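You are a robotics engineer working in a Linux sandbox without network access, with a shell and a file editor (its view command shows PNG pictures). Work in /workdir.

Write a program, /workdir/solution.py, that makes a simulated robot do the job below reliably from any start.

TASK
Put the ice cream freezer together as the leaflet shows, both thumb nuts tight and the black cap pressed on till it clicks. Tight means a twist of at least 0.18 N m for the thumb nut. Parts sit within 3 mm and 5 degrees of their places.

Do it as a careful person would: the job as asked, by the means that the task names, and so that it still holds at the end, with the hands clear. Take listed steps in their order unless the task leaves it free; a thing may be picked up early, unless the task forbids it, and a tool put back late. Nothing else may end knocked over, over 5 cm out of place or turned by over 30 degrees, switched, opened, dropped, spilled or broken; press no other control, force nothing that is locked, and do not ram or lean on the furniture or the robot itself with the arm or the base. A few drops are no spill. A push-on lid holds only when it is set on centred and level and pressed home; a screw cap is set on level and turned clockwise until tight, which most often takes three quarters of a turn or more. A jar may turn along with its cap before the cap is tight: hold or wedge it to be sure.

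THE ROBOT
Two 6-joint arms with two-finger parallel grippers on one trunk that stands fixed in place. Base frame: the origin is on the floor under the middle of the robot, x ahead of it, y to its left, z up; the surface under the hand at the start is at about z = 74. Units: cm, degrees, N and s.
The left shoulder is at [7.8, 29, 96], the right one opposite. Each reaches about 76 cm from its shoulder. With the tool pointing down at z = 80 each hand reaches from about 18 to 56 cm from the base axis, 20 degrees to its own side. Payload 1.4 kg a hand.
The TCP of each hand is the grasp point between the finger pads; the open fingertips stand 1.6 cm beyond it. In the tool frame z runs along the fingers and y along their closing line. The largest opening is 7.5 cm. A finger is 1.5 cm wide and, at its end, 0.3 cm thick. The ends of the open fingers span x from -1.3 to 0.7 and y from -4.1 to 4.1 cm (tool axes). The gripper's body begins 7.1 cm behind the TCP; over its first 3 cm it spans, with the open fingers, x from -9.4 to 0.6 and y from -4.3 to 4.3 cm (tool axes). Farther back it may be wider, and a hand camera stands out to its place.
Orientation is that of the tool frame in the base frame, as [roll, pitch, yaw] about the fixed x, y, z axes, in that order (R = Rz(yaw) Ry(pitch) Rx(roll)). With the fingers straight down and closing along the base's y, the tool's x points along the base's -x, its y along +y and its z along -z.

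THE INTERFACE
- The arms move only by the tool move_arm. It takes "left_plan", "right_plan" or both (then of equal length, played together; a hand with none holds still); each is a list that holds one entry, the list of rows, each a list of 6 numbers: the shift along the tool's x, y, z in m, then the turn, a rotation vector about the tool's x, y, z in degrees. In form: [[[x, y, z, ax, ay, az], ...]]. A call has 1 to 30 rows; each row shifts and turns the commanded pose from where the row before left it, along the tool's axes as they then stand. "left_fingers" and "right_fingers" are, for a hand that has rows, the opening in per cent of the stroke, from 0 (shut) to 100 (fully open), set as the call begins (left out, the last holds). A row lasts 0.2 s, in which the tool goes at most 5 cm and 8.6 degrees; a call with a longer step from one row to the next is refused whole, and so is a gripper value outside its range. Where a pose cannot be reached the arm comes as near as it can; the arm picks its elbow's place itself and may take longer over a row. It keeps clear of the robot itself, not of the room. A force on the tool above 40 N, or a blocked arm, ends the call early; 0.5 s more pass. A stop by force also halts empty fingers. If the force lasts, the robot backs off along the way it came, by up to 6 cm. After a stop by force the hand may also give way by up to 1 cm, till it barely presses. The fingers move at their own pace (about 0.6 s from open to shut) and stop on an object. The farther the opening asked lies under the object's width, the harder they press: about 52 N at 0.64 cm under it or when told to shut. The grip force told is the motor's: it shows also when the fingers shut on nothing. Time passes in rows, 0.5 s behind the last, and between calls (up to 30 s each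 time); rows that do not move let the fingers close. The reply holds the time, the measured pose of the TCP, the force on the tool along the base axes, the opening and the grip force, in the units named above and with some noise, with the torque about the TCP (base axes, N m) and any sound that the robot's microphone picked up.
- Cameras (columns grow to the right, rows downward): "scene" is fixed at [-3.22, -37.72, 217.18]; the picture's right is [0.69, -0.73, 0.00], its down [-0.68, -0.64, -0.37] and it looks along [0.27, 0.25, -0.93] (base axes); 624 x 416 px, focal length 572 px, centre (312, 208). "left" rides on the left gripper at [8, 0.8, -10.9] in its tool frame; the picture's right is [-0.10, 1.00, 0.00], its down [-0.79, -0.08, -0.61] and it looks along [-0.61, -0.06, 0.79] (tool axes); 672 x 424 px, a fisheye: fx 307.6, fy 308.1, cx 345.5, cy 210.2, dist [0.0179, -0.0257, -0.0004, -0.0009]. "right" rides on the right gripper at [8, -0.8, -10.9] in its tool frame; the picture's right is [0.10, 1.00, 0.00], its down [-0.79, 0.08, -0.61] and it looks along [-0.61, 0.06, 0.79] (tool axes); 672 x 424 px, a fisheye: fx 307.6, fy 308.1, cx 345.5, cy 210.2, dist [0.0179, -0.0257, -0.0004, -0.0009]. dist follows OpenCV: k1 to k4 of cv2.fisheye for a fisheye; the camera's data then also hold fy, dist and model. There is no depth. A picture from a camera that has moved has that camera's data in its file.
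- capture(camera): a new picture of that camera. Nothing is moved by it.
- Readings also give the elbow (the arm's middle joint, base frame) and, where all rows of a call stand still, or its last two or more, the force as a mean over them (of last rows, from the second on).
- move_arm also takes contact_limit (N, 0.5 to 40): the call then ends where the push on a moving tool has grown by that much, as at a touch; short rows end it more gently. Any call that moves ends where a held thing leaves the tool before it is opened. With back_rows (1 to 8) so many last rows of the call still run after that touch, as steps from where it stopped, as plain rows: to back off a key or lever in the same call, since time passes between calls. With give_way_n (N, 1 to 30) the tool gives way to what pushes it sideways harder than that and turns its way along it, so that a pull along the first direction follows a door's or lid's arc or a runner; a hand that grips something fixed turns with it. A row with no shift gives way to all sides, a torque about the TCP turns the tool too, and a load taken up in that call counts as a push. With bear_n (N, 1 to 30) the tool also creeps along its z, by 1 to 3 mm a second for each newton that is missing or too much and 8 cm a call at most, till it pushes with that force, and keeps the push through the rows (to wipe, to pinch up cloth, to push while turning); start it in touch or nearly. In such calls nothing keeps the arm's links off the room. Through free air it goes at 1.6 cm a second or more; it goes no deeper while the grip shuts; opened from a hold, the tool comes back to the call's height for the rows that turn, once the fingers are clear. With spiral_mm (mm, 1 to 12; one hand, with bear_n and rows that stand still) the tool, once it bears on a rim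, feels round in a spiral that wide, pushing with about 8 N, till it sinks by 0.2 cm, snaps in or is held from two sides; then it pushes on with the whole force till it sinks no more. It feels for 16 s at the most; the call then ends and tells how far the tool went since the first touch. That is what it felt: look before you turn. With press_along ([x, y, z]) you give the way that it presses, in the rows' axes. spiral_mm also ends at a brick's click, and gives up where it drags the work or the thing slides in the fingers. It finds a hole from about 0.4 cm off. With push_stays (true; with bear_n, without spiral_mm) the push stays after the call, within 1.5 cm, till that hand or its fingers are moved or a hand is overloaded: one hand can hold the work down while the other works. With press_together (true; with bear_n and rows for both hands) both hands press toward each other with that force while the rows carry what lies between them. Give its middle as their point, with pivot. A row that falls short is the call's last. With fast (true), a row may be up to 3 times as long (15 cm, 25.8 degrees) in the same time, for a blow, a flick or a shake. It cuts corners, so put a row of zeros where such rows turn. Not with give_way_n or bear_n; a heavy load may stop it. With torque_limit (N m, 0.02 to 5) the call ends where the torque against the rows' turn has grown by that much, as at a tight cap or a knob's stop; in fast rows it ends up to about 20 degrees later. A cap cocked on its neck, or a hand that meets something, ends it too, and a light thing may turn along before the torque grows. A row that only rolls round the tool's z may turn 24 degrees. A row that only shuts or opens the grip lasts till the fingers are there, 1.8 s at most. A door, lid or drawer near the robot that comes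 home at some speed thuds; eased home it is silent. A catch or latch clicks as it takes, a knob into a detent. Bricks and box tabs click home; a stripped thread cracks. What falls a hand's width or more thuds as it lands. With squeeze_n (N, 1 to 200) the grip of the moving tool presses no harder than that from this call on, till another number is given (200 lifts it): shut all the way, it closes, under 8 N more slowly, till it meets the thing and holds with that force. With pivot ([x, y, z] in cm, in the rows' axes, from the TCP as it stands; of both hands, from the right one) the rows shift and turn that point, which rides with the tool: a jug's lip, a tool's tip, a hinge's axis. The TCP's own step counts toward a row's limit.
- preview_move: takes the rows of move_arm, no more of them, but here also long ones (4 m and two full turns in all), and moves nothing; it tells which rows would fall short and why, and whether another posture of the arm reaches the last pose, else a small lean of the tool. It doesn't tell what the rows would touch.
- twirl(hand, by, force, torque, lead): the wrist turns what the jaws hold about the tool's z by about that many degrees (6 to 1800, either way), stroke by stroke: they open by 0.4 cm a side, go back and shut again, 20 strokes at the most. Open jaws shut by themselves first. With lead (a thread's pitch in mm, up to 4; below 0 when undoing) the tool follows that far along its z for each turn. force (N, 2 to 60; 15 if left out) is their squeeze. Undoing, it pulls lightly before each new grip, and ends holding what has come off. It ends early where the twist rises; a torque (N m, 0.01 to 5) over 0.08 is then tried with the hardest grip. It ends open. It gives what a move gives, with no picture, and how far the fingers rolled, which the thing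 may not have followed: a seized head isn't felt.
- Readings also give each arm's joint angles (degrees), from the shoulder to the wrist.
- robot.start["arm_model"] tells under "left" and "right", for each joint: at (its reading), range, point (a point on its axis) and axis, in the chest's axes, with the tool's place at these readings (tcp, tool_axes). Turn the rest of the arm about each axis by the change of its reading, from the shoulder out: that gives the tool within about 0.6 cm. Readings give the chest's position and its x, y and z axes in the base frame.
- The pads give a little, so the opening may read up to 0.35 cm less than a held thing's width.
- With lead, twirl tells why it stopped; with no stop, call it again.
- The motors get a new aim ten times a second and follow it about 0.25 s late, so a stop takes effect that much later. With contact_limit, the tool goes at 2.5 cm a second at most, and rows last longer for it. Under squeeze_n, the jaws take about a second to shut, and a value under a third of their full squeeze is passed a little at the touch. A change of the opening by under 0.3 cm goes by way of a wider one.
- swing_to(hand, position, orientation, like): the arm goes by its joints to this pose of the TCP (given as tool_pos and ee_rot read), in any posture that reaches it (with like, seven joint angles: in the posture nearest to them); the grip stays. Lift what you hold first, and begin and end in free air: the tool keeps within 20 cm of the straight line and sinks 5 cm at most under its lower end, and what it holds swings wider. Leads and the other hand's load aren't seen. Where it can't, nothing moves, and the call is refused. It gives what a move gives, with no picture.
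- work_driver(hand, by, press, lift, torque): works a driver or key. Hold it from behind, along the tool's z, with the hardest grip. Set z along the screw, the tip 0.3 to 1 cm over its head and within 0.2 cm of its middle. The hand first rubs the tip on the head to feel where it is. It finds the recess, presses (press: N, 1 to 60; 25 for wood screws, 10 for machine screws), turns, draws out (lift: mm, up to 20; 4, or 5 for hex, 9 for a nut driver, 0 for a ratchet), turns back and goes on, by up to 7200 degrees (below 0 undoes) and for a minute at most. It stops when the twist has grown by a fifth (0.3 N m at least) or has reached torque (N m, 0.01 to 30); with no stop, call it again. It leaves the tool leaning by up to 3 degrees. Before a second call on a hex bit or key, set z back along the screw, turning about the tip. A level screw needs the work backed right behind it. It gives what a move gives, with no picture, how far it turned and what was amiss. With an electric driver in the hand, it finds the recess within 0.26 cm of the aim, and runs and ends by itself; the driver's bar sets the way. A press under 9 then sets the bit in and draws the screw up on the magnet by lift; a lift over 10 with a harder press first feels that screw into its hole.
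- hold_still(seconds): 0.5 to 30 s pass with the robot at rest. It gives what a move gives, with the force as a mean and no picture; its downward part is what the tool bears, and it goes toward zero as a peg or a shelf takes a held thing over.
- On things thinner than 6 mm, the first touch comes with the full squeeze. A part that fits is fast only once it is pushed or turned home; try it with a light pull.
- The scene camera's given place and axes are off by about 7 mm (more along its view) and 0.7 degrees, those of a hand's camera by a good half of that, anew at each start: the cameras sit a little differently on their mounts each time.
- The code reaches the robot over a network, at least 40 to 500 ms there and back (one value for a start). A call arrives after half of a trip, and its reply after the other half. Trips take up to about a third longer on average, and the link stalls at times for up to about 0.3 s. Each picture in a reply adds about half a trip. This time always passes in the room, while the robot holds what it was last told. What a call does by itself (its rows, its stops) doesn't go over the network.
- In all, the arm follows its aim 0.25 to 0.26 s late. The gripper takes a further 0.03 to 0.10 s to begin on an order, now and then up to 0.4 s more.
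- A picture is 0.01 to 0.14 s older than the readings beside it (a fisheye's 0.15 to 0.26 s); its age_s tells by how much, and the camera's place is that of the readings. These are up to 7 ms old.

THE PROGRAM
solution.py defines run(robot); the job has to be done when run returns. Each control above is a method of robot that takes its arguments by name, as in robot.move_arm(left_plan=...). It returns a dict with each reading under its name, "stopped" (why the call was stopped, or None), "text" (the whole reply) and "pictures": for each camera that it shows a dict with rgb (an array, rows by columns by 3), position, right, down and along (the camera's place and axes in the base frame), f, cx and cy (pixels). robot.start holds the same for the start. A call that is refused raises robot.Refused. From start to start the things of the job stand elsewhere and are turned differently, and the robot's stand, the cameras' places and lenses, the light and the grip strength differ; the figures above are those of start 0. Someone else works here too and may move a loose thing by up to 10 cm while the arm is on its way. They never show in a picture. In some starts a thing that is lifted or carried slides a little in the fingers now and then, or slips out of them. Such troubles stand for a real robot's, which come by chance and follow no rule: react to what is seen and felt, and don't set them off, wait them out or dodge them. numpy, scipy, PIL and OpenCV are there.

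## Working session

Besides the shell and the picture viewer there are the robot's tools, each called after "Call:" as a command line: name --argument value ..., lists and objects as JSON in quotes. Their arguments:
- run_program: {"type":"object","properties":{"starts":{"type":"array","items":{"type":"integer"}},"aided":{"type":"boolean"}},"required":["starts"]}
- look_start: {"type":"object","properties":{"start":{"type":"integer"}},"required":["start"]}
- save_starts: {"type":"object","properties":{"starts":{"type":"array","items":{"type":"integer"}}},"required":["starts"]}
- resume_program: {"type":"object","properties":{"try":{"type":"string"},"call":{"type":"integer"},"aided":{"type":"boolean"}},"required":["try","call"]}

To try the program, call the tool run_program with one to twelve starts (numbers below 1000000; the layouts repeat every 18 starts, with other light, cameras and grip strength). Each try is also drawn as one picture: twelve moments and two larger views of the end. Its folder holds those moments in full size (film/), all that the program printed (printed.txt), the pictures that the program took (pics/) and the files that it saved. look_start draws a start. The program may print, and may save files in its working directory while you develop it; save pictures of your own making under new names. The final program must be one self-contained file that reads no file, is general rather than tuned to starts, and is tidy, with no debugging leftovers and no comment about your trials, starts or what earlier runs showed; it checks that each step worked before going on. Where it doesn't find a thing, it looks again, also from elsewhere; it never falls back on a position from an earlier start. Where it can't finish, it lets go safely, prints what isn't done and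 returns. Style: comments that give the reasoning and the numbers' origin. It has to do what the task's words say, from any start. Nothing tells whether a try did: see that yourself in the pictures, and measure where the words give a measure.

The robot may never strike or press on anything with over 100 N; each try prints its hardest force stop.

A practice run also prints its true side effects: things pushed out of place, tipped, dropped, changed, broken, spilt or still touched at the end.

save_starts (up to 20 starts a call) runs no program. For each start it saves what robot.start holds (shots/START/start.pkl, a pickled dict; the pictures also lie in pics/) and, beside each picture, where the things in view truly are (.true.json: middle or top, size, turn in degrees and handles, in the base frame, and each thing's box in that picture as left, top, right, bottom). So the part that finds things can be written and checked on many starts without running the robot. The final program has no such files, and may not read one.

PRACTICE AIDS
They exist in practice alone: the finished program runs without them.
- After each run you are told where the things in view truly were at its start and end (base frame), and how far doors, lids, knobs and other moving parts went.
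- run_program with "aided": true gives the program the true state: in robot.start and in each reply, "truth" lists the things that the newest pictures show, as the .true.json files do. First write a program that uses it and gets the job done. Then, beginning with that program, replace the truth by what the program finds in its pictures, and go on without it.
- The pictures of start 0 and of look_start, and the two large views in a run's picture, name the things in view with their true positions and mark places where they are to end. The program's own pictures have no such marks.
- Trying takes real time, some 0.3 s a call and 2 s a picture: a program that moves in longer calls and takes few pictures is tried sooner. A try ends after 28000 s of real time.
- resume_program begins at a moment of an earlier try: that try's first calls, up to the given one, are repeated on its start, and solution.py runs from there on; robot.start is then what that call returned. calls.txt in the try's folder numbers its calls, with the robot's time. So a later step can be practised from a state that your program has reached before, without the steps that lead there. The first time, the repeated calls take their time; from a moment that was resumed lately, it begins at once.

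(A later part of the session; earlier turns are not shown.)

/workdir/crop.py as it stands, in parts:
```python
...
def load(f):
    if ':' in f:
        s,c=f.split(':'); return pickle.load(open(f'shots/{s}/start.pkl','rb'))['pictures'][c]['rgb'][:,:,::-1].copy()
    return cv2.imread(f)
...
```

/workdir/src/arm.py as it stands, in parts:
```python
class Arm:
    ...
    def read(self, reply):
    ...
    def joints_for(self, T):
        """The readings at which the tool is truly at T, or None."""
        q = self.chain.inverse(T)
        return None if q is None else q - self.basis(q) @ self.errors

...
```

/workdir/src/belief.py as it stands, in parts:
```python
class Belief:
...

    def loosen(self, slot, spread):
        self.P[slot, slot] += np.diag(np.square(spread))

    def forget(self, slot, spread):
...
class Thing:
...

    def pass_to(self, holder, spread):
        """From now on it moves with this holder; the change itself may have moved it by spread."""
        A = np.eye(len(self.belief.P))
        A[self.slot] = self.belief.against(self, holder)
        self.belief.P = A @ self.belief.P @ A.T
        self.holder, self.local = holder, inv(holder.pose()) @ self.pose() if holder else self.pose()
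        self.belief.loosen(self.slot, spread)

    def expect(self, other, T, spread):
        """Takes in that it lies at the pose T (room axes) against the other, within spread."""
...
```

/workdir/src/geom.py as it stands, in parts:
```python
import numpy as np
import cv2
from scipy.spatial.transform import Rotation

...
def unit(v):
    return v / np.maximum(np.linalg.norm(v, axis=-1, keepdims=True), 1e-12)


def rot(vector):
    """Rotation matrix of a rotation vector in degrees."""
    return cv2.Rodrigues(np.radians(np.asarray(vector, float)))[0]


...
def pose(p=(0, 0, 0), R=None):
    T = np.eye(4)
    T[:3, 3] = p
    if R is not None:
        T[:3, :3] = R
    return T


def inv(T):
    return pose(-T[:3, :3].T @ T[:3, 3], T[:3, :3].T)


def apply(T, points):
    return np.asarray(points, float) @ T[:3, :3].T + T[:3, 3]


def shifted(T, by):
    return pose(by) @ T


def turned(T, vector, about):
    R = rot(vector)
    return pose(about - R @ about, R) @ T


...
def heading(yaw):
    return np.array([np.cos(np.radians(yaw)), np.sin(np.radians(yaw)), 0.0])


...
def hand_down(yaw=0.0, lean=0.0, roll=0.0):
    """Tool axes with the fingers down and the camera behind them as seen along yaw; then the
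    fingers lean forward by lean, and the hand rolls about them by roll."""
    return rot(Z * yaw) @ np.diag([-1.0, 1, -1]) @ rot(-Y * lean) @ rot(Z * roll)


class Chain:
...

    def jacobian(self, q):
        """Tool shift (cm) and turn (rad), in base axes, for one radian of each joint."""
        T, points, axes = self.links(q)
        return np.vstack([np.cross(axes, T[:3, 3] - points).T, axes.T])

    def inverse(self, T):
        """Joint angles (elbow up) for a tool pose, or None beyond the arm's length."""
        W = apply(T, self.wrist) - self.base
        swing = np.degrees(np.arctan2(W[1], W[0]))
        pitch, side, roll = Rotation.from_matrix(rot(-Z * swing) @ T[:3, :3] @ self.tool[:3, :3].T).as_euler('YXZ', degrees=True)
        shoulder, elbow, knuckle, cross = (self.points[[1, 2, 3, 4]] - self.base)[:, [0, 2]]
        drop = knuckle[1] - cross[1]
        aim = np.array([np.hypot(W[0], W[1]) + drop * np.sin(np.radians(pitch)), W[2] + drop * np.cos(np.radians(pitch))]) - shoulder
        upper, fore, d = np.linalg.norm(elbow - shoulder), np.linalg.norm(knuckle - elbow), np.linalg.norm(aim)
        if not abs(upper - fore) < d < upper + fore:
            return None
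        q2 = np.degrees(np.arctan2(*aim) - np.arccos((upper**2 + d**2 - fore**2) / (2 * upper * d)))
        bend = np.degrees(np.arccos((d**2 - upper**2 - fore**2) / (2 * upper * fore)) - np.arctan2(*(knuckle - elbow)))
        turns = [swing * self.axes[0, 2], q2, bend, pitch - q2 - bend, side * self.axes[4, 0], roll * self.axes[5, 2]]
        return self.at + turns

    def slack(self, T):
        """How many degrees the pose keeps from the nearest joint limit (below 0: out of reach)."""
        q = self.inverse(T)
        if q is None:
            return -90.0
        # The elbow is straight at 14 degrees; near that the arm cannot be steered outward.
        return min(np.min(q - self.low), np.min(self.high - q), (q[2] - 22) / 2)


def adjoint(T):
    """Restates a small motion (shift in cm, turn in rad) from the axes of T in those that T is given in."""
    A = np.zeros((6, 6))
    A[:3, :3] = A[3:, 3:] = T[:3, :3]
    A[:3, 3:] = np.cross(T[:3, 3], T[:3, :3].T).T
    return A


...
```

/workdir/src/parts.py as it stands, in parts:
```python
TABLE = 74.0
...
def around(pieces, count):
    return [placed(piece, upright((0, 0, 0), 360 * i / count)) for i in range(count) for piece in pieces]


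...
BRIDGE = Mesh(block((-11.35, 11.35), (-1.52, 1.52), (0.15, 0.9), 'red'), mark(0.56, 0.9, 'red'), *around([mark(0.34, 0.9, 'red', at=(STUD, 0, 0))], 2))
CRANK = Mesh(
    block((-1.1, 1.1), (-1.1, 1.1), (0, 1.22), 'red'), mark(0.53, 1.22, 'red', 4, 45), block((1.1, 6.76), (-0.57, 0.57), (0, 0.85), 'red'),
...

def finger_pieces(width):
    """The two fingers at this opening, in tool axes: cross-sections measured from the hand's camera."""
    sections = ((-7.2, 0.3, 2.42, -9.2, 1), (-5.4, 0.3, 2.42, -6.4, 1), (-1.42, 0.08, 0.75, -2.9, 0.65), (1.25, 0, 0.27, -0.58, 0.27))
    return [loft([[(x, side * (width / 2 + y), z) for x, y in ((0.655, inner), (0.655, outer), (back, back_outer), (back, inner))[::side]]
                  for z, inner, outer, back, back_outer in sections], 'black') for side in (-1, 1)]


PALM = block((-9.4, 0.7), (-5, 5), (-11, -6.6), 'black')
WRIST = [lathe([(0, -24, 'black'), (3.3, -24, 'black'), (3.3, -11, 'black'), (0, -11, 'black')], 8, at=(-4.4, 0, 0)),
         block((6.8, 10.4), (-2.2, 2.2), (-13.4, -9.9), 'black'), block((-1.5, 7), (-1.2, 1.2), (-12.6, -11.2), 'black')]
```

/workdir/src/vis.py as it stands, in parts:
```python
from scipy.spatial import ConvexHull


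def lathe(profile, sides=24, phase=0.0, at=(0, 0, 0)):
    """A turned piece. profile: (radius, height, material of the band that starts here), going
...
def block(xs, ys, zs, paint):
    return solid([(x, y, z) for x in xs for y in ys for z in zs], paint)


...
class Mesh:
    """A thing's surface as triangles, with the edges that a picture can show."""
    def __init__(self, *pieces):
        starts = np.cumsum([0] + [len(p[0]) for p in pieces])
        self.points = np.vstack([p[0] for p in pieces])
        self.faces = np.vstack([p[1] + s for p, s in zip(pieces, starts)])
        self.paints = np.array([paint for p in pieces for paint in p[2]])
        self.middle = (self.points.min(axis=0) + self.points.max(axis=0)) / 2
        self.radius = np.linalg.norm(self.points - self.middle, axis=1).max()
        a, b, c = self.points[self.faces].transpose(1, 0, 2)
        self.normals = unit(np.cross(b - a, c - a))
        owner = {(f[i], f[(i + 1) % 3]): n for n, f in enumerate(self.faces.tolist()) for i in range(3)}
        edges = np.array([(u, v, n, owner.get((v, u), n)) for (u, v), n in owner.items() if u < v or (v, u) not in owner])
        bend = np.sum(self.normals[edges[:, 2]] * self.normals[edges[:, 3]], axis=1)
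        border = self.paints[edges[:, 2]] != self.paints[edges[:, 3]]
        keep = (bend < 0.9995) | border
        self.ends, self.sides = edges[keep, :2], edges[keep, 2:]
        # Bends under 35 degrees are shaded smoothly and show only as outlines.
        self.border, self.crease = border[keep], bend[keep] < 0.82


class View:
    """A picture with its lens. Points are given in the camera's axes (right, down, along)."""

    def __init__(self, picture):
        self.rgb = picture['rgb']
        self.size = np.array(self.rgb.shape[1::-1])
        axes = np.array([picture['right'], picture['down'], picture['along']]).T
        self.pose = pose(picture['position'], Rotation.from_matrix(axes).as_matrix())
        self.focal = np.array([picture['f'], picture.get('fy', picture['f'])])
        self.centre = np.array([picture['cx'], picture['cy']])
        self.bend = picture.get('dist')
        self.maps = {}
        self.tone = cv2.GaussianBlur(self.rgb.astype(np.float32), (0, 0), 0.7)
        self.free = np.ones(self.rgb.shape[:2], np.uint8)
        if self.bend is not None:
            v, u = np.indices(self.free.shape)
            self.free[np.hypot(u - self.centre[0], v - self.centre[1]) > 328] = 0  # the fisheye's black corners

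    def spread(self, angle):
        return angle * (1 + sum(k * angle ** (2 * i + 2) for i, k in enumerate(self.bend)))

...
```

```bash
cd /workdir; tail -n +5 runs/006_start2/printed.txt | sed 's/array//g' | cut -c1-200
```

```text
plain [-1.34  1.73 -2.57] 0.4 | [ 0.75 -1.35  2.23] 0.3 | [ 0.73 -0.63 -0.11] 0.2 | [-0.08  0.57 -1.94] 0.2 | [-0.57  0.47 -1.63] 0.3 bias [-0.08 -0.1  -0.25  0.09 -0.    0.03]
plain [-1.36 -1.67  0.07] 0.3 | [ 0.61  0.39 -0.25] 0.3 | [ 0.78  0.37 -0.63] 0.3 | [-1.65  0.45 -0.97] 0.4 | [ 0.55 -0.9   1.56] 0.4 bias [-0.03  0.02 -0.14  0.07  0.09 -0.06]
plain [-0.04 -0.53 -0.58] 0.3 | [ 0.32 -0.39  2.02] 0.3 | [0.6  0.01 1.53] 0.2 | [0.79 0.01 0.35] 0.2 | [-0.53  0.44 -0.81] 0.2 bias [-0.06  0.09 -0.05  0.11 -0.07  0.01]
plain [ 1.22  1.93 -0.31] 0.2 | [0.4  0.69 1.53] 0.3 | [-0.3  -0.19 -0.34] 0.1 | [-0.03  0.12 -1.33] 0.3 | [-0.01  0.11 -0.71] 0.2 bias [ 0.01 -0.23  0.14 -0.06 -0.06  0.08]
plain [-1.97 -0.14 -0.26] 0.2 | [ 0.33 -0.96 -0.05] 0.1 | [ 0.42 -0.15 -0.8 ] 0.1 | [ 0.52  0.15 -0.3 ] 0.1 | [-0.43 -0.37  0.03] 0.3 bias [-0.01 -0.25  0.02 -0.01  0.14  0.06]
plain [ 0.5  -0.24  1.37] 0.3 | [-1.56  0.06  0.  ] 0.1 | [-0.99  0.37 -0.61] 0.2 | [0.22 0.35 0.31] 0.2 | [0.31 0.45 0.37] 0.3 bias [ 0.09  0.05 -0.29  0.06  0.1   0.  ]
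plain [-0.05 -1.32 -1.52] 0.3 | [ 0.37 -0.15 -0.03] 0.1 | [ 0.27 -0.46  0.35] 0.0 | [ 0.27 -0.46  0.35] 0.0 | [ 0.27 -0.26  0.45] 0.0 bias [-0.1  -0.09 -0.07  0.13  0.05 -0.07]
plain [-0.05  2.59  0.24] 0.5 | [ 0.84 -0.99  1.53] 0.4 | [ 0.12 -0.26 -0.43] 0.2 | [ 0.21  0.14 -0.33] 0.2 | [-0.35  0.52 -0.83] 0.1 bias [-0.12 -0.02 -0.11  0.16  0.03 -0.05]
slow [-0.95  0.75 -0.74] 0.2 | [ 0.2  -0.2   1.31] 0.2 | [ 0.37 -0.12 -1.22] 0.1 | [-0.53  0.5   0.24] 0.2 | [-0.7  -0.39  0.5 ] 0.2 bias [-0.19  0.03 -0.1  -0.15 -0.05  0.04]
slow [-0.87 -1.11 -4.16] 0.4 | [0.58 1.01 2.98] 0.3 | [1.03 0.38 0.86] 0.3 | [0.93 0.21 1.18] 0.3 | [ 0.63 -0.19  1.06] 0.2 bias [-0.12  0.01  0.19 -0.16 -0.11 -0.02]
slow [-0.35 -0.15 -1.14] 0.1 | [ 0.31 -0.19  1.62] 0.1 | [-0.95  0.4  -1.96] 0.2 | [-0.93 -0.01 -1.06] 0.2 | [-0.13 -0.22  0.2 ] 0.3 bias [-0.13  0.   -0.15 -0.03  0.04 -0.17]
slow [ 0.56  1.32 -0.12] 0.4 | [ 0.44 -0.42 -1.2 ] 0.3 | [-0.75 -0.25 -0.42] 0.2 | [-1.18  0.54 -0.59] 0.2 | [-0.78  0.64 -0.7 ] 0.2 bias [-0.15 -0.08 -0.5  -0.1  -0.09 -0.18]
slow [ 1.57 -2.01  1.57] 0.4 | [1.3  0.66 1.51] 0.4 | [ 0.11 -0.08  0.09] 0.2 | [-0.6  -0.26 -0.62] 0.3 | [-0.28  0.03 -0.76] 0.1 bias [-0.11 -0.16 -0.18  0.03 -0.13 -0.15]
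slow [2.04 0.2  1.8 ] 0.2 | [-0.77 -0.3   1.32] 0.3 | [-0.85  0.22 -0.75] 0.2 | [ 1.43 -0.64  0.54] 0.4 | [-0.27 -0.21  0.29] 0.1 bias [-0.11 -0.16  0.2  -0.1  -0.   -0.05]
slow [-1.03 -0.47 -0.1 ] 0.1 | [ 0.16  0.4  -1.12] 0.2 | [ 0.58 -0.11 -0.24] 0.1 | [ 0.39 -0.41  0.06] 0.1 | [ 0.38 -0.01  0.07] 0.1 bias [-0.08 -0.3   0.3  -0.06 -0.15 -0.07]
slow [0.29 1.11 0.07] 0.5 | [-0.75  1.11  1.48] 0.3 | [-0.55 -0.4  -0.29] 0.1 | [-0.51  0.   -0.99] 0.2 | [ 0.8  -0.92 -0.06] 0.2 bias [-0.17 -0.12  0.09 -0.03 -0.17 -0.15]
dither [-1.19 -0.82 -0.34] 0.3 | [-0.19 -0.85  0.56] 0.2 | [-0.41  0.37 -0.75] 0.4 | [ 0.5   0.24 -0.78] 0.1 | [ 0.01  0.25 -0.76] 0.1 bias [-0.06 -0.21 -0.02 -0.02  0.03 -0.12]
dither [ 0.27 -0.32  2.03] 0.2 | [-0.31 -0.33 -0.5 ] 0.2 | [-0.72  0.79  0.26] 0.1 | [-0.02  0.32 -0.75] 0.1 | [ 0.92 -0.3   0.92] 0.4 bias [-0.1  -0.04 -0.03  0.05 -0.02 -0.02]
dither [ 0.09  0.29 -0.52] 0.2 | [ 0.52  0.24 -0.6 ] 0.2 | [-0.53  0.93 -1.51] 0.3 | [0.29 0.21 0.33] 0.1 | [-0.65  0.82 -0.19] 0.3 bias [-0.05 -0.18 -0.12 -0.02 -0.09 -0.02]
dither [-1.55 -1.01 -1.03] 0.2 | [-0.61 -0.27  1.24] 0.1 | [-0.52  0.03  0.24] 0.2 | [0.96 0.01 0.31] 0.2 | [0.36 0.13 0.33] 0.0 bias [ 0.    0.05 -0.34  0.07  0.06  0.  ]
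dither [2.47 0.63 2.  ] 0.6 | [-0.42  0.74 -1.97] 0.4 | [-0.71  0.55 -2.01] 0.4 | [-0.22  0.54  0.64] 0.1 | [-0.08 -0.38  0.42] 0.1 bias [-0.   -0.1  -0.24  0.03 -0.   -0.07]
dither [-0.91 -1.78  1.03] 0.3 | [-0.34 -0.69 -0.71] 0.3 | [-0.92  0.31 -0.81] 0.2 | [ 0.77 -0.32 -0.06] 0.1 | [ 0.61 -0.7   0.84] 0.3 bias [-0.07 -0.2  -0.06 -0.04  0.05 -0.  ]
dither [-0.35  0.7   0.36] 0.3 | [-0.74  0.26 -0.55] 0.2 | [ 0.57 -0.67  0.37] 0.1 | [ 0.15  0.35 -0.8 ] 0.1 | [-0.52  0.45  0.02] 0.1 bias [-0.05 -0.03 -0.39  0.13 -0.02  0.09]
dither [-0.61 -0.69  0.62] 0.5 | [ 0.28 -0.24 -0.36] 0.4 | [ 0.58 -0.15 -0.59] 0.1 | [-1.29  0.18 -0.02] 0.2 | [ 1.1  -0.36  0.1 ] 0.3 bias [-0.18 -0.11 -0.31  0.16 -0.17 -0.09]
  see 123 right pail 0.93/1.7, bridge 1.00/2.8, nut 0.81/1.0, nut2 0.88/1.3 | off [-0.82  0.92 -1.17  1.72 -1.78 -2.43]
  see 125 right pail 0.93/1.2, nut 0.81/1.7, nut2 0.89/2.0 | off [-0.82  0.88 -1.14  1.65 -1.8  -2.45]
z76.6 right # 126 true [ 29.88 -28.02  76.6 ] ('err', ([-0.12, -0.02, -0.  ]), ([-0.12,  0.2 , -0.19])) F [1.  0.2 0.7] [-0.04  0.03 -0.03] w 2.51 0.1
z76.3 right # 127 true [ 29.94 -28.02  76.26] ('err', ([-0.06, -0.02, -0.04]), ([-0.13,  0.11, -0.19])) F [-0.1  0.5  1.2] [-0.04  0.09 -0.05] w 2.51 0.0
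z76.0 right # 128 true [ 29.93 -27.99  75.97] ('err', ([-0.07,  0.01, -0.03]), ([-0.13,  0.21, -0.19])) F [-0.4  0.2  2.6] [-0.03  0.02 -0.05] w 2.51 0.1
z75.7 right # 129 true [ 29.89 -27.99  75.63] ('err', ([-0.11,  0.01, -0.07]), ([-0.13,  0.11, -0.19])) F [0.  0.2 1.8] [-0.06  0.02 -0.02] w 2.51 0.1
z75.4 right # 130 true [ 29.95 -28.04  75.56] ('err', ([-0.05, -0.04,  0.16]), ([-0.12,  0.11,  0.04])) F [-1.1  1.   4. ] [-0.1  -0.09 -0.03] w 2.51 0.1
z75.1 right # 131 true [ 29.95 -28.04  75.53] ('err', ([-0.05, -0.04,  0.43]), ([-0.13,  0.  ,  0.04])) F [0.5 1.2 6.9] [-0.08  0.03 -0.09] w 2.51 0.0
z74.8 right # 132 true [ 29.95 -28.06  75.51] ('err', ([-0.05, -0.06,  0.71]), ([-0.13,  0.  ,  0.04])) F [-1.   1.2 10. ] [-0.13  0.01 -0.04] w 2.51 0.0
z74.5 right # 133 true [ 29.95 -28.05  75.47] ('err', ([-0.05, -0.05,  0.97]), ([-0.03,  0.1 , -0.05])) F [-3.4  2.  12.7] [-0.2  -0.15 -0.02] w 2.51 0.0
  see 134 right pail 0.86/1.1, nut2 0.86/2.0 | off [-0.8   0.81 -1.2   1.69 -1.81 -2.46]
up right # 135 true [ 29.62 -28.04  77.49] ('err', ([-0.38, -0.04, -0.01]), ([-0.1 ,  0.64,  0.04])) F [-0.4  1.1 -1.7] [-0.03  0.01  0.01] w 2.51 0.0
   # 136 move_arm stopped in row 2 (right hand): the force on the tool changed by as much as was asked; the commanded pose now lies on the row's line, as far along as the tool got {'stopped in row 2 (
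touch right # 136 true [ 29.63 -28.01  77.31]  F [-0.5 -0.7  0.4] [-0.03  0.    0.01] w 2.51 0.1
time: 295.5
left_tool_pos: [46.2, 14.26, 96.63]
left_ee_rot: [-176.6, 23.7, 139.1]
left_contact_force: [-1.2, -0.6, -0.3]
left_ft_torque: [0.01, -0.03, 0.0]
left_gripper_width: 7.49
left_gripper_force: 0.0
left_joint angles: [18.9, 25.0, 0.0, 77.3, 56.7, 78.1, -20.6]
left_elbow: [18.49, 25.69, 119.9
still right # 137 true [ 29.64 -28.04  77.32]  F [ 0.   0.  -1.4] [-0.06 -0.01  0.04] w 2.51 0.0
up right # 138 true [ 30.54 -27.84  77.57] ('err', ([0.54, 0.16, 0.07]), ([ 0.53, -0.54, -0.17])) F [-1.9  0.4 -0.4] [-0.04  0.04  0.06] w 2.51 0.0
[ 0.08 -0.13  0.38 -0.2   0.22 -0.11]
bear right # 140 true [ 30.05 -27.99  75.56]  F [-0.8  0.4  7.8] [-0.05  0.08  0.02] w 2.51 0.1
still right # 141 true [ 30.05 -27.99  75.56]  F [-0.8  0.7  7.2] [-0.05 -0.02 -0.02] w 2.51 0.0
up right # 142 true [ 29.64 -28.1   76.66] ('err', ([-0.36, -0.1 , -0.84]), ([-0.34,  0.56,  0.04])) F [ 2.9  0.1 -2.4] [ 0.08 -0.03 -0.03] w 2.51 0.0
[ 0.06 -0.96 -0.06  0.74  0.08 -0.11]
  see 144 right pail 0.95/2.4, bridge 0.96/1.5, crank 0.84/2.0, nut 0.75/0.6, nut2 0.91/1.2, cap 1.00/1.0 | off [-0.75  1.06 -0.99  1.47 -1.83 -2.43]
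   # 145 move_arm None {'right hand out of reach, approached as far as the arm can': "row 2 (row 2: the arm would meet the robot's body; short by 0.5 cm and 0.0 degrees)"}
  see 146 right pail 0.93/1.5, bridge 0.92/1.2, crank 0.78/1.1, nut 0.86/0.9, nut2 0.88/1.0, cap 0.90/1.4 | off [-0.76  1.25 -0.98  1.47 -1.83 -2.44]
   # 147 move_arm None {'right hand out of reach, approached as far as the arm can': "row 1 (row 1: the arm would meet the robot's body; short by 1.5 cm and 1.0 degrees)"}
z76.6 right # 147 true [ 29.63 -28.1   81.3 ] ('err', ([-0.37, -0.1 ,  4.7 ]), ([-0.2 ,  0.78, -0.07])) F [-0.5 -0.7  3.1] [-0.01  0.04 -0.05] w 2.51 0.1
   # 148 move_arm None {'right hand out of reach, approached as far as the arm can': "row 1 (row 1: the arm would meet the robot's body; short by 1.4 cm and 1.0 degrees)"}
z76.3 right # 148 true [ 29.62 -28.1   81.3 ] ('err', ([-0.38, -0.1 ,  5.  ]), ([-0.2 ,  0.78, -0.07])) F [-0.4  0.3  3.4] [ 0.    0.05 -0.04] w 2.51 0.0
   # 149 move_arm None {'right hand out of reach, approached as far as the arm can': "row 1 (row 1: the arm would meet the robot's body; short by 1.5 cm and 1.0 degrees)"}
z76.0 right # 149 true [ 29.6  -28.1   81.29] ('err', ([-0.4 , -0.1 ,  5.29]), ([-0.19,  0.89, -0.07])) F [-0.4 -0.9  1.6] [-0.03 -0.01 -0.07] w 2.51 0.0
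   # 150 move_arm None {'right hand out of reach, approached as far as the arm can': "row 1 (row 1: the arm would meet the robot's body; short by 1.5 cm and 1.0 degrees)"}
z75.7 right # 150 true [ 29.59 -28.1   81.28] ('err', ([-0.41, -0.1 ,  5.58]), ([-0.19,  0.89, -0.07])) F [0.  0.  2.9] [-0.02  0.04 -0.04] w 2.51 0.1
   # 151 move_arm None {'right hand out of reach, approached as far as the arm can': "row 1 (row 1: the arm would meet the robot's body; short by 1.6 cm and 1.0 degrees)"}
z75.4 right # 151 true [ 29.58 -28.1   81.28] ('err', ([-0.42, -0.1 ,  5.88]), ([-0.19,  0.89, -0.07])) F [-0.7  0.3  2.9] [-0.02  0.02 -0.03] w 2.51 0.1
   # 152 move_arm None {'right hand out of reach, approached as far as the arm can': "row 1 (row 1: the arm would meet the robot's body; short by 1.5 cm and 1.0 degrees)"}
z75.1 right # 152 true [ 29.58 -28.1   81.27] ('err', ([-0.42, -0.1 ,  6.17]), ([-0.19,  0.89, -0.07])) F [0.3 1.1 2.8] [-0.03  0.   -0.02] w 2.51 0.1
   # 153 move_arm None {'right hand out of reach, approached as far as the arm can': "row 1 (row 1: the arm would meet the robot's body; short by 1.5 cm and 1.0 degrees)"}
z74.8 right # 153 true [ 29.57 -28.1   81.26] ('err', ([-0.43, -0.1 ,  6.46]), ([-0.19,  0.89, -0.07])) F [-0.2  0.6  1.9] [-0.01  0.07 -0.03] w 2.51 0.1
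   # 154 move_arm None {'right hand out of reach, approached as far as the arm can': "row 1 (row 1: the arm would meet the robot's body; short by 1.5 cm and 1.0 degrees)"}
z74.5 right # 154 true [ 29.56 -28.1   81.25] ('err', ([-0.44, -0.1 ,  6.75]), ([-0.19,  0.89, -0.07])) F [-0.4  0.   1.6] [-0.02  0.06 -0.02] w 2.51 0.2
  see 155 right pail 0.91/1.1, bridge 0.92/0.9, crank 0.81/1.3, nut 0.81/0.5, nut2 0.88/0.5, cap 1.00/1.0 | off [-0.75  1.28 -0.96  1.44 -1.84 -2.42]
   # 156 move_arm None {'right hand out of reach, approached as far as the arm can': "row 1 (row 1: the arm would meet the robot's body; short by 2.4 cm and 1.0 degrees)"}
up right # 156 true [ 29.56 -28.06  81.22] ('err', ([-0.44, -0.06,  3.72]), ([-0.13,  0.88, -0.02])) F [-1.3 -0.1  2.2] [ 0.    0.03 -0.02] w 2.51 0.0
   # 157 move_arm None {'right hand out of reach, approached as far as the arm can': "row 1 (row 1: the arm would meet the robot's body; short by 1.9 cm and 2.0 degrees)"}
touch right # 157 true [ 29.56 -28.07  81.22]  F [-0.7 -0.7  2.6] [-0.02  0.07 -0.04] w 2.51 0.1
time: 322.6
left_tool_pos: [46.2, 14.26, 96.63]
left_ee_rot: [-176.6, 23.7, 139.1]
left_contact_force: [-1.2, -0.1, 1.2]
left_ft_torque: [0.01, 0.01, 0.02]
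left_gripper_width: 7.49
left_gripper_force: 0.0
left_joint angles: [18.9, 25.0, 0.0, 77.3, 56.7, 78.1, -20.6]
left_elbow: [18.49, 25.69, 119.91
still right # 158 true [ 29.54 -28.07  81.21]  F [-1.3 -0.5  1.9] [-0.01  0.07 -0.08] w 2.51 0.0
   # 159 move_arm None {'right hand out of reach, approached as far as the arm can': "row 1 (row 1: the arm would meet the robot's body; short by 3.0 cm and 2.0 degrees)"}
up right # 159 true [ 29.53 -28.07  81.2 ] ('err', ([-0.47, -0.07,  3.7 ]), ([-0.13,  0.99,  0.08])) F [-1.  -0.2  2.5] [-0.03  0.04 -0.01] w 2.51 0.0
[ 0.21  1.62  2.1  -1.56 -0.12  0.05]
   # 160 move_arm None {'right hand out of reach, approached as far as the arm can': "row 1 (row 1: the arm would meet the robot's body; short by 4.3 cm and 2.0 degrees)"}
   # 161 move_arm None {'right hand out of reach, approached as far as the arm can': "row 1 (row 1: the arm would meet the robot's body; short by 0.0 cm and 0.0 degrees)"}
bear right # 161 true [ 29.54 -28.02  81.12]  F [ 2.8 -1.2  1.3] [0.01 0.1  0.07] w 2.51 0.1
still right # 162 true [ 29.55 -28.05  81.11]  F [-0.2 -1.1  2.5] [-0.02  0.04 -0.02] w 2.51 0.0
   # 163 move_arm None {'right hand out of reach, approached as far as the arm can': "row 1 (row 1: the arm would meet the robot's body; short by 4.5 cm and 3.0 degrees)"}
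up right # 163 true [ 29.54 -28.05  81.1 ] ('err', ([-0.46, -0.05,  3.6 ]), ([-0.1 ,  0.98, -0.17])) F [-0.1 -0.4  1.1] [0.01 0.05 0.03] w 2.51 0.2
[ 0.22  3.42  3.9  -3.36 -0.17  0.08]
```

```bash
cd /workdir && python3 - <<'E'
s=open('/workdir/src/vis.py').read()
s=s.replace("from scipy.spatial import ConvexHull\n\n\n","")
s=s.replace('''        self.border, self.crease = border[keep], bend[keep] < 0.82
''','''        self.border, self.crease = border[keep], bend[keep] < 0.82

    def dots(self, spacing):
        """Points all over the surface, about spacing apart."""
        found = []
        for corners in self.points[self.faces]:
            n = int(np.linalg.norm(corners - np.roll(corners, 1, axis=0), axis=1).max() / spacing * 1.3) + 1
            i, j = np.triu_indices(n + 1)
            found.append(np.c_[i, j - i, n - j] / n @ corners)
        found = np.vstack([self.points, *found])
        return found[np.unique(np.round(found / spacing), axis=0, return_index=True)[1]]

    @cached_property
    def tree(self):
        return cKDTree(self.dots(0.3))

    @cached_property
    def cloud(self):
        return self.dots(0.9)
''')
open('/workdir/src/vis.py','w').write(s)
s=open('/workdir/src/geom.py').read()
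s=s.replace('''import numpy as np
import cv2
from scipy''','''from functools import cached_property, lru_cache

import cv2
import numpy as np
from scipy.spatial import ConvexHull, cKDTree
from scipy''')
a=s.index('\n    def slack(');b=s.index('\n\ndef adjoint')
s=s[:a]+s[b:]
a=s.index('    def jacobian(');b=s.index('    def inverse(')
s=s[:a]+s[b:]
open('/workdir/src/geom.py','w').write(s)
s=open('/workdir/src/belief.py').read()
s=s.replace('''    def loosen(self, slot, spread):
        self.P[slot, slot] += np.diag(np.square(spread))
''','''    def loosen(self, slot, spread, axes=None):
        root = np.diag(spread) if axes is None else adjoint(axes) * spread
        self.P[slot, slot] += root @ root.T
''')
s=s.replace('''    def pass_to(self, holder, spread):
        """From now on it moves with this holder; the change itself may have moved it by spread."""''','''    def pass_to(self, holder):
        """From now on it moves with this holder."""''')
s=s.replace("        self.belief.loosen(self.slot, spread)\n\n    def expect",'''
    def loosen(self, spread, axes=None):
        """It may have moved by spread, in its own axes or in these (given in the room's)."""
        self.belief.loosen(self.slot, spread, None if axes is None else inv(self.pose()) @ axes)

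    def expect''')
open('/workdir/src/belief.py','w').write(s)
E
cat > src/plan.py <<'E'
@lru_cache
def hand_dots(width):
    """Points on the hand at this opening, and the room that each should keep: errors of
    pose and of steering grow with the distance from the fingertips."""
    fingers = Mesh(*finger_pieces(width, tip=1.6))
    fine, coarse = fingers.dots(0.4), np.vstack([fingers.cloud, Mesh(PALM, *WRIST).dots(1.4)])
    dots = np.vstack([fine[fine[:, 2] > -1.5], coarse[coarse[:, 2] <= -1.5]])
    return dots, 0.1 + 0.06 * np.linalg.norm(dots - [0, 0, 1.6], axis=1)


def room(points, margins, obstacles, most=3.0):
    """The least distance, beyond their margins, from the points to the table, to the robot's
    trunk and to the obstacles (mesh, pose); most if it is more than that."""
    trunk = np.maximum(points[:, 0] - TRUNK_FRONT, points[:, 2] - TRUNK_TOP)
    least = min(most, np.min(np.minimum(points[:, 2] - TABLE, trunk) - margins))
    for mesh, T in obstacles:
        local = apply(inv(T), points)
        near = np.linalg.norm(np.maximum(np.abs(local - mesh.middle) - mesh.half, 0), axis=1) < least + margins
        if near.any():
            distance = mesh.tree.query(local[near], distance_upper_bound=max(least, 0) + margins[near].max())[0]
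            least = min(least, np.min(distance - margins[near]))
    return least


TRUNK_FRONT, TRUNK_TOP = 13.5, 97.0  # the arms refuse to bring a hand closer to their stand


def hand_room(T, width, obstacles, most=3.0):
    dots, margins = hand_dots(round(width, 1))
    return room(apply(T, dots), margins, obstacles, most)


def outward(arm, point):
    return np.degrees(np.arctan2(*(point - arm.chain.base)[1::-1]))


def pinch(point, floor, overlap, yaw, lean, cant=0.0):
    """The tool pose that pinches an upright thing at point (x, y), with the fingertips down to
    the height floor and the middle of the pads' overlap on that point."""
    R = rot(heading(yaw) * cant) @ hand_down(yaw, lean)
    tips = np.array([(0.655, 0, 1.6), (-0.58, 0, 1.6)]) @ R.T
    middle = R @ [0.1 - 0.25 * overlap * np.cos(np.radians(lean)) ** 2 * (overlap > 1.5), 0, 1.6 - overlap / 2]
    return pose([point[0] - middle[0], point[1] - middle[1], floor - tips[:, 2].min()], R)


def raised(arm, T, height, blend, load):
    """A pose that the arm reaches, up and back from T, with the lowest of the load's points (tool
    axes) at the height. blend: 0 goes straight up, 1 back along the fingers."""
    back = unit((1 - blend) * Z - blend * T[:3, 2])
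    away = heading(outward(arm, T[:3, 3]))
    for extra in np.arange(0, 12):
        for inward in (1, -1):  # far out the hand must lean more and draw in, near the trunk the opposite
            U = shifted(turned(T, np.cross(away, Z) * 4 * extra * inward, T[:3, 3]), -away * extra * inward)
            U = shifted(U, back * max(0, height - apply(U, load)[:, 2].min()) / back[2])
            if arm.slack(U) > 4 and hand_room(U, 7.5, []) > 0.5:
                return U
    return None


def joint_path(arm, start, poses):
    """Readings through these true poses, straight in the joints' angles, so within reach all along."""
    path = [start]
    for T in poses:
        first, last = path[-1], arm.joints_for(T)
        count = int(np.abs((last - first) / [4, 4, 4.5, 5, 5.5, 7]).max()) + 1
        path += [first + (last - first) * (i + 1) / count for i in range(count)]
    return path[1:]
E
python3 - <<'E'
s=open('/workdir/src/parts.py').read()
s=s.replace("def finger_pieces(width):","def finger_pieces(width, tip=1.25):").replace("(1.25, 0, 0.27, -0.58, 0.27)","(tip, 0, 0.27, -0.58, 0.27)")
s=s.replace("CRANK = Mesh(","REST = Mesh(block((-7, 7), (-0.6, 0.6), (0, 0.5), 'wood'), *around([block((6, 7), (-2.5, 2.5), (0, 1.2), 'wood')], 2))\nCRANK = Mesh(")
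open('/workdir/src/parts.py','w').write(s)
s=open('/workdir/src/vis.py').read()
s=s.replace("        self.radius = np","        self.half = self.points.max(axis=0) - self.middle\n        self.radius = np")
open('/workdir/src/vis.py','w').write(s)
E
python3 - <<'E'
import json,glob
for s in range(18):
    for f in glob.glob(f'/workdir/shots/{s}/pics/*.true.json'):
        T=[t for t in json.load(open(f))['things'] if t['name'] not in ('freezer pail','cream canister','dasher','canister lid','bridge','crank','thumb nut','crank cap','bridge rest')]
        if T: print(s,[(t['name'],t['centre'],t['size'],t['yaw']) for t in T]);break
E
```

```text
(no output)
```

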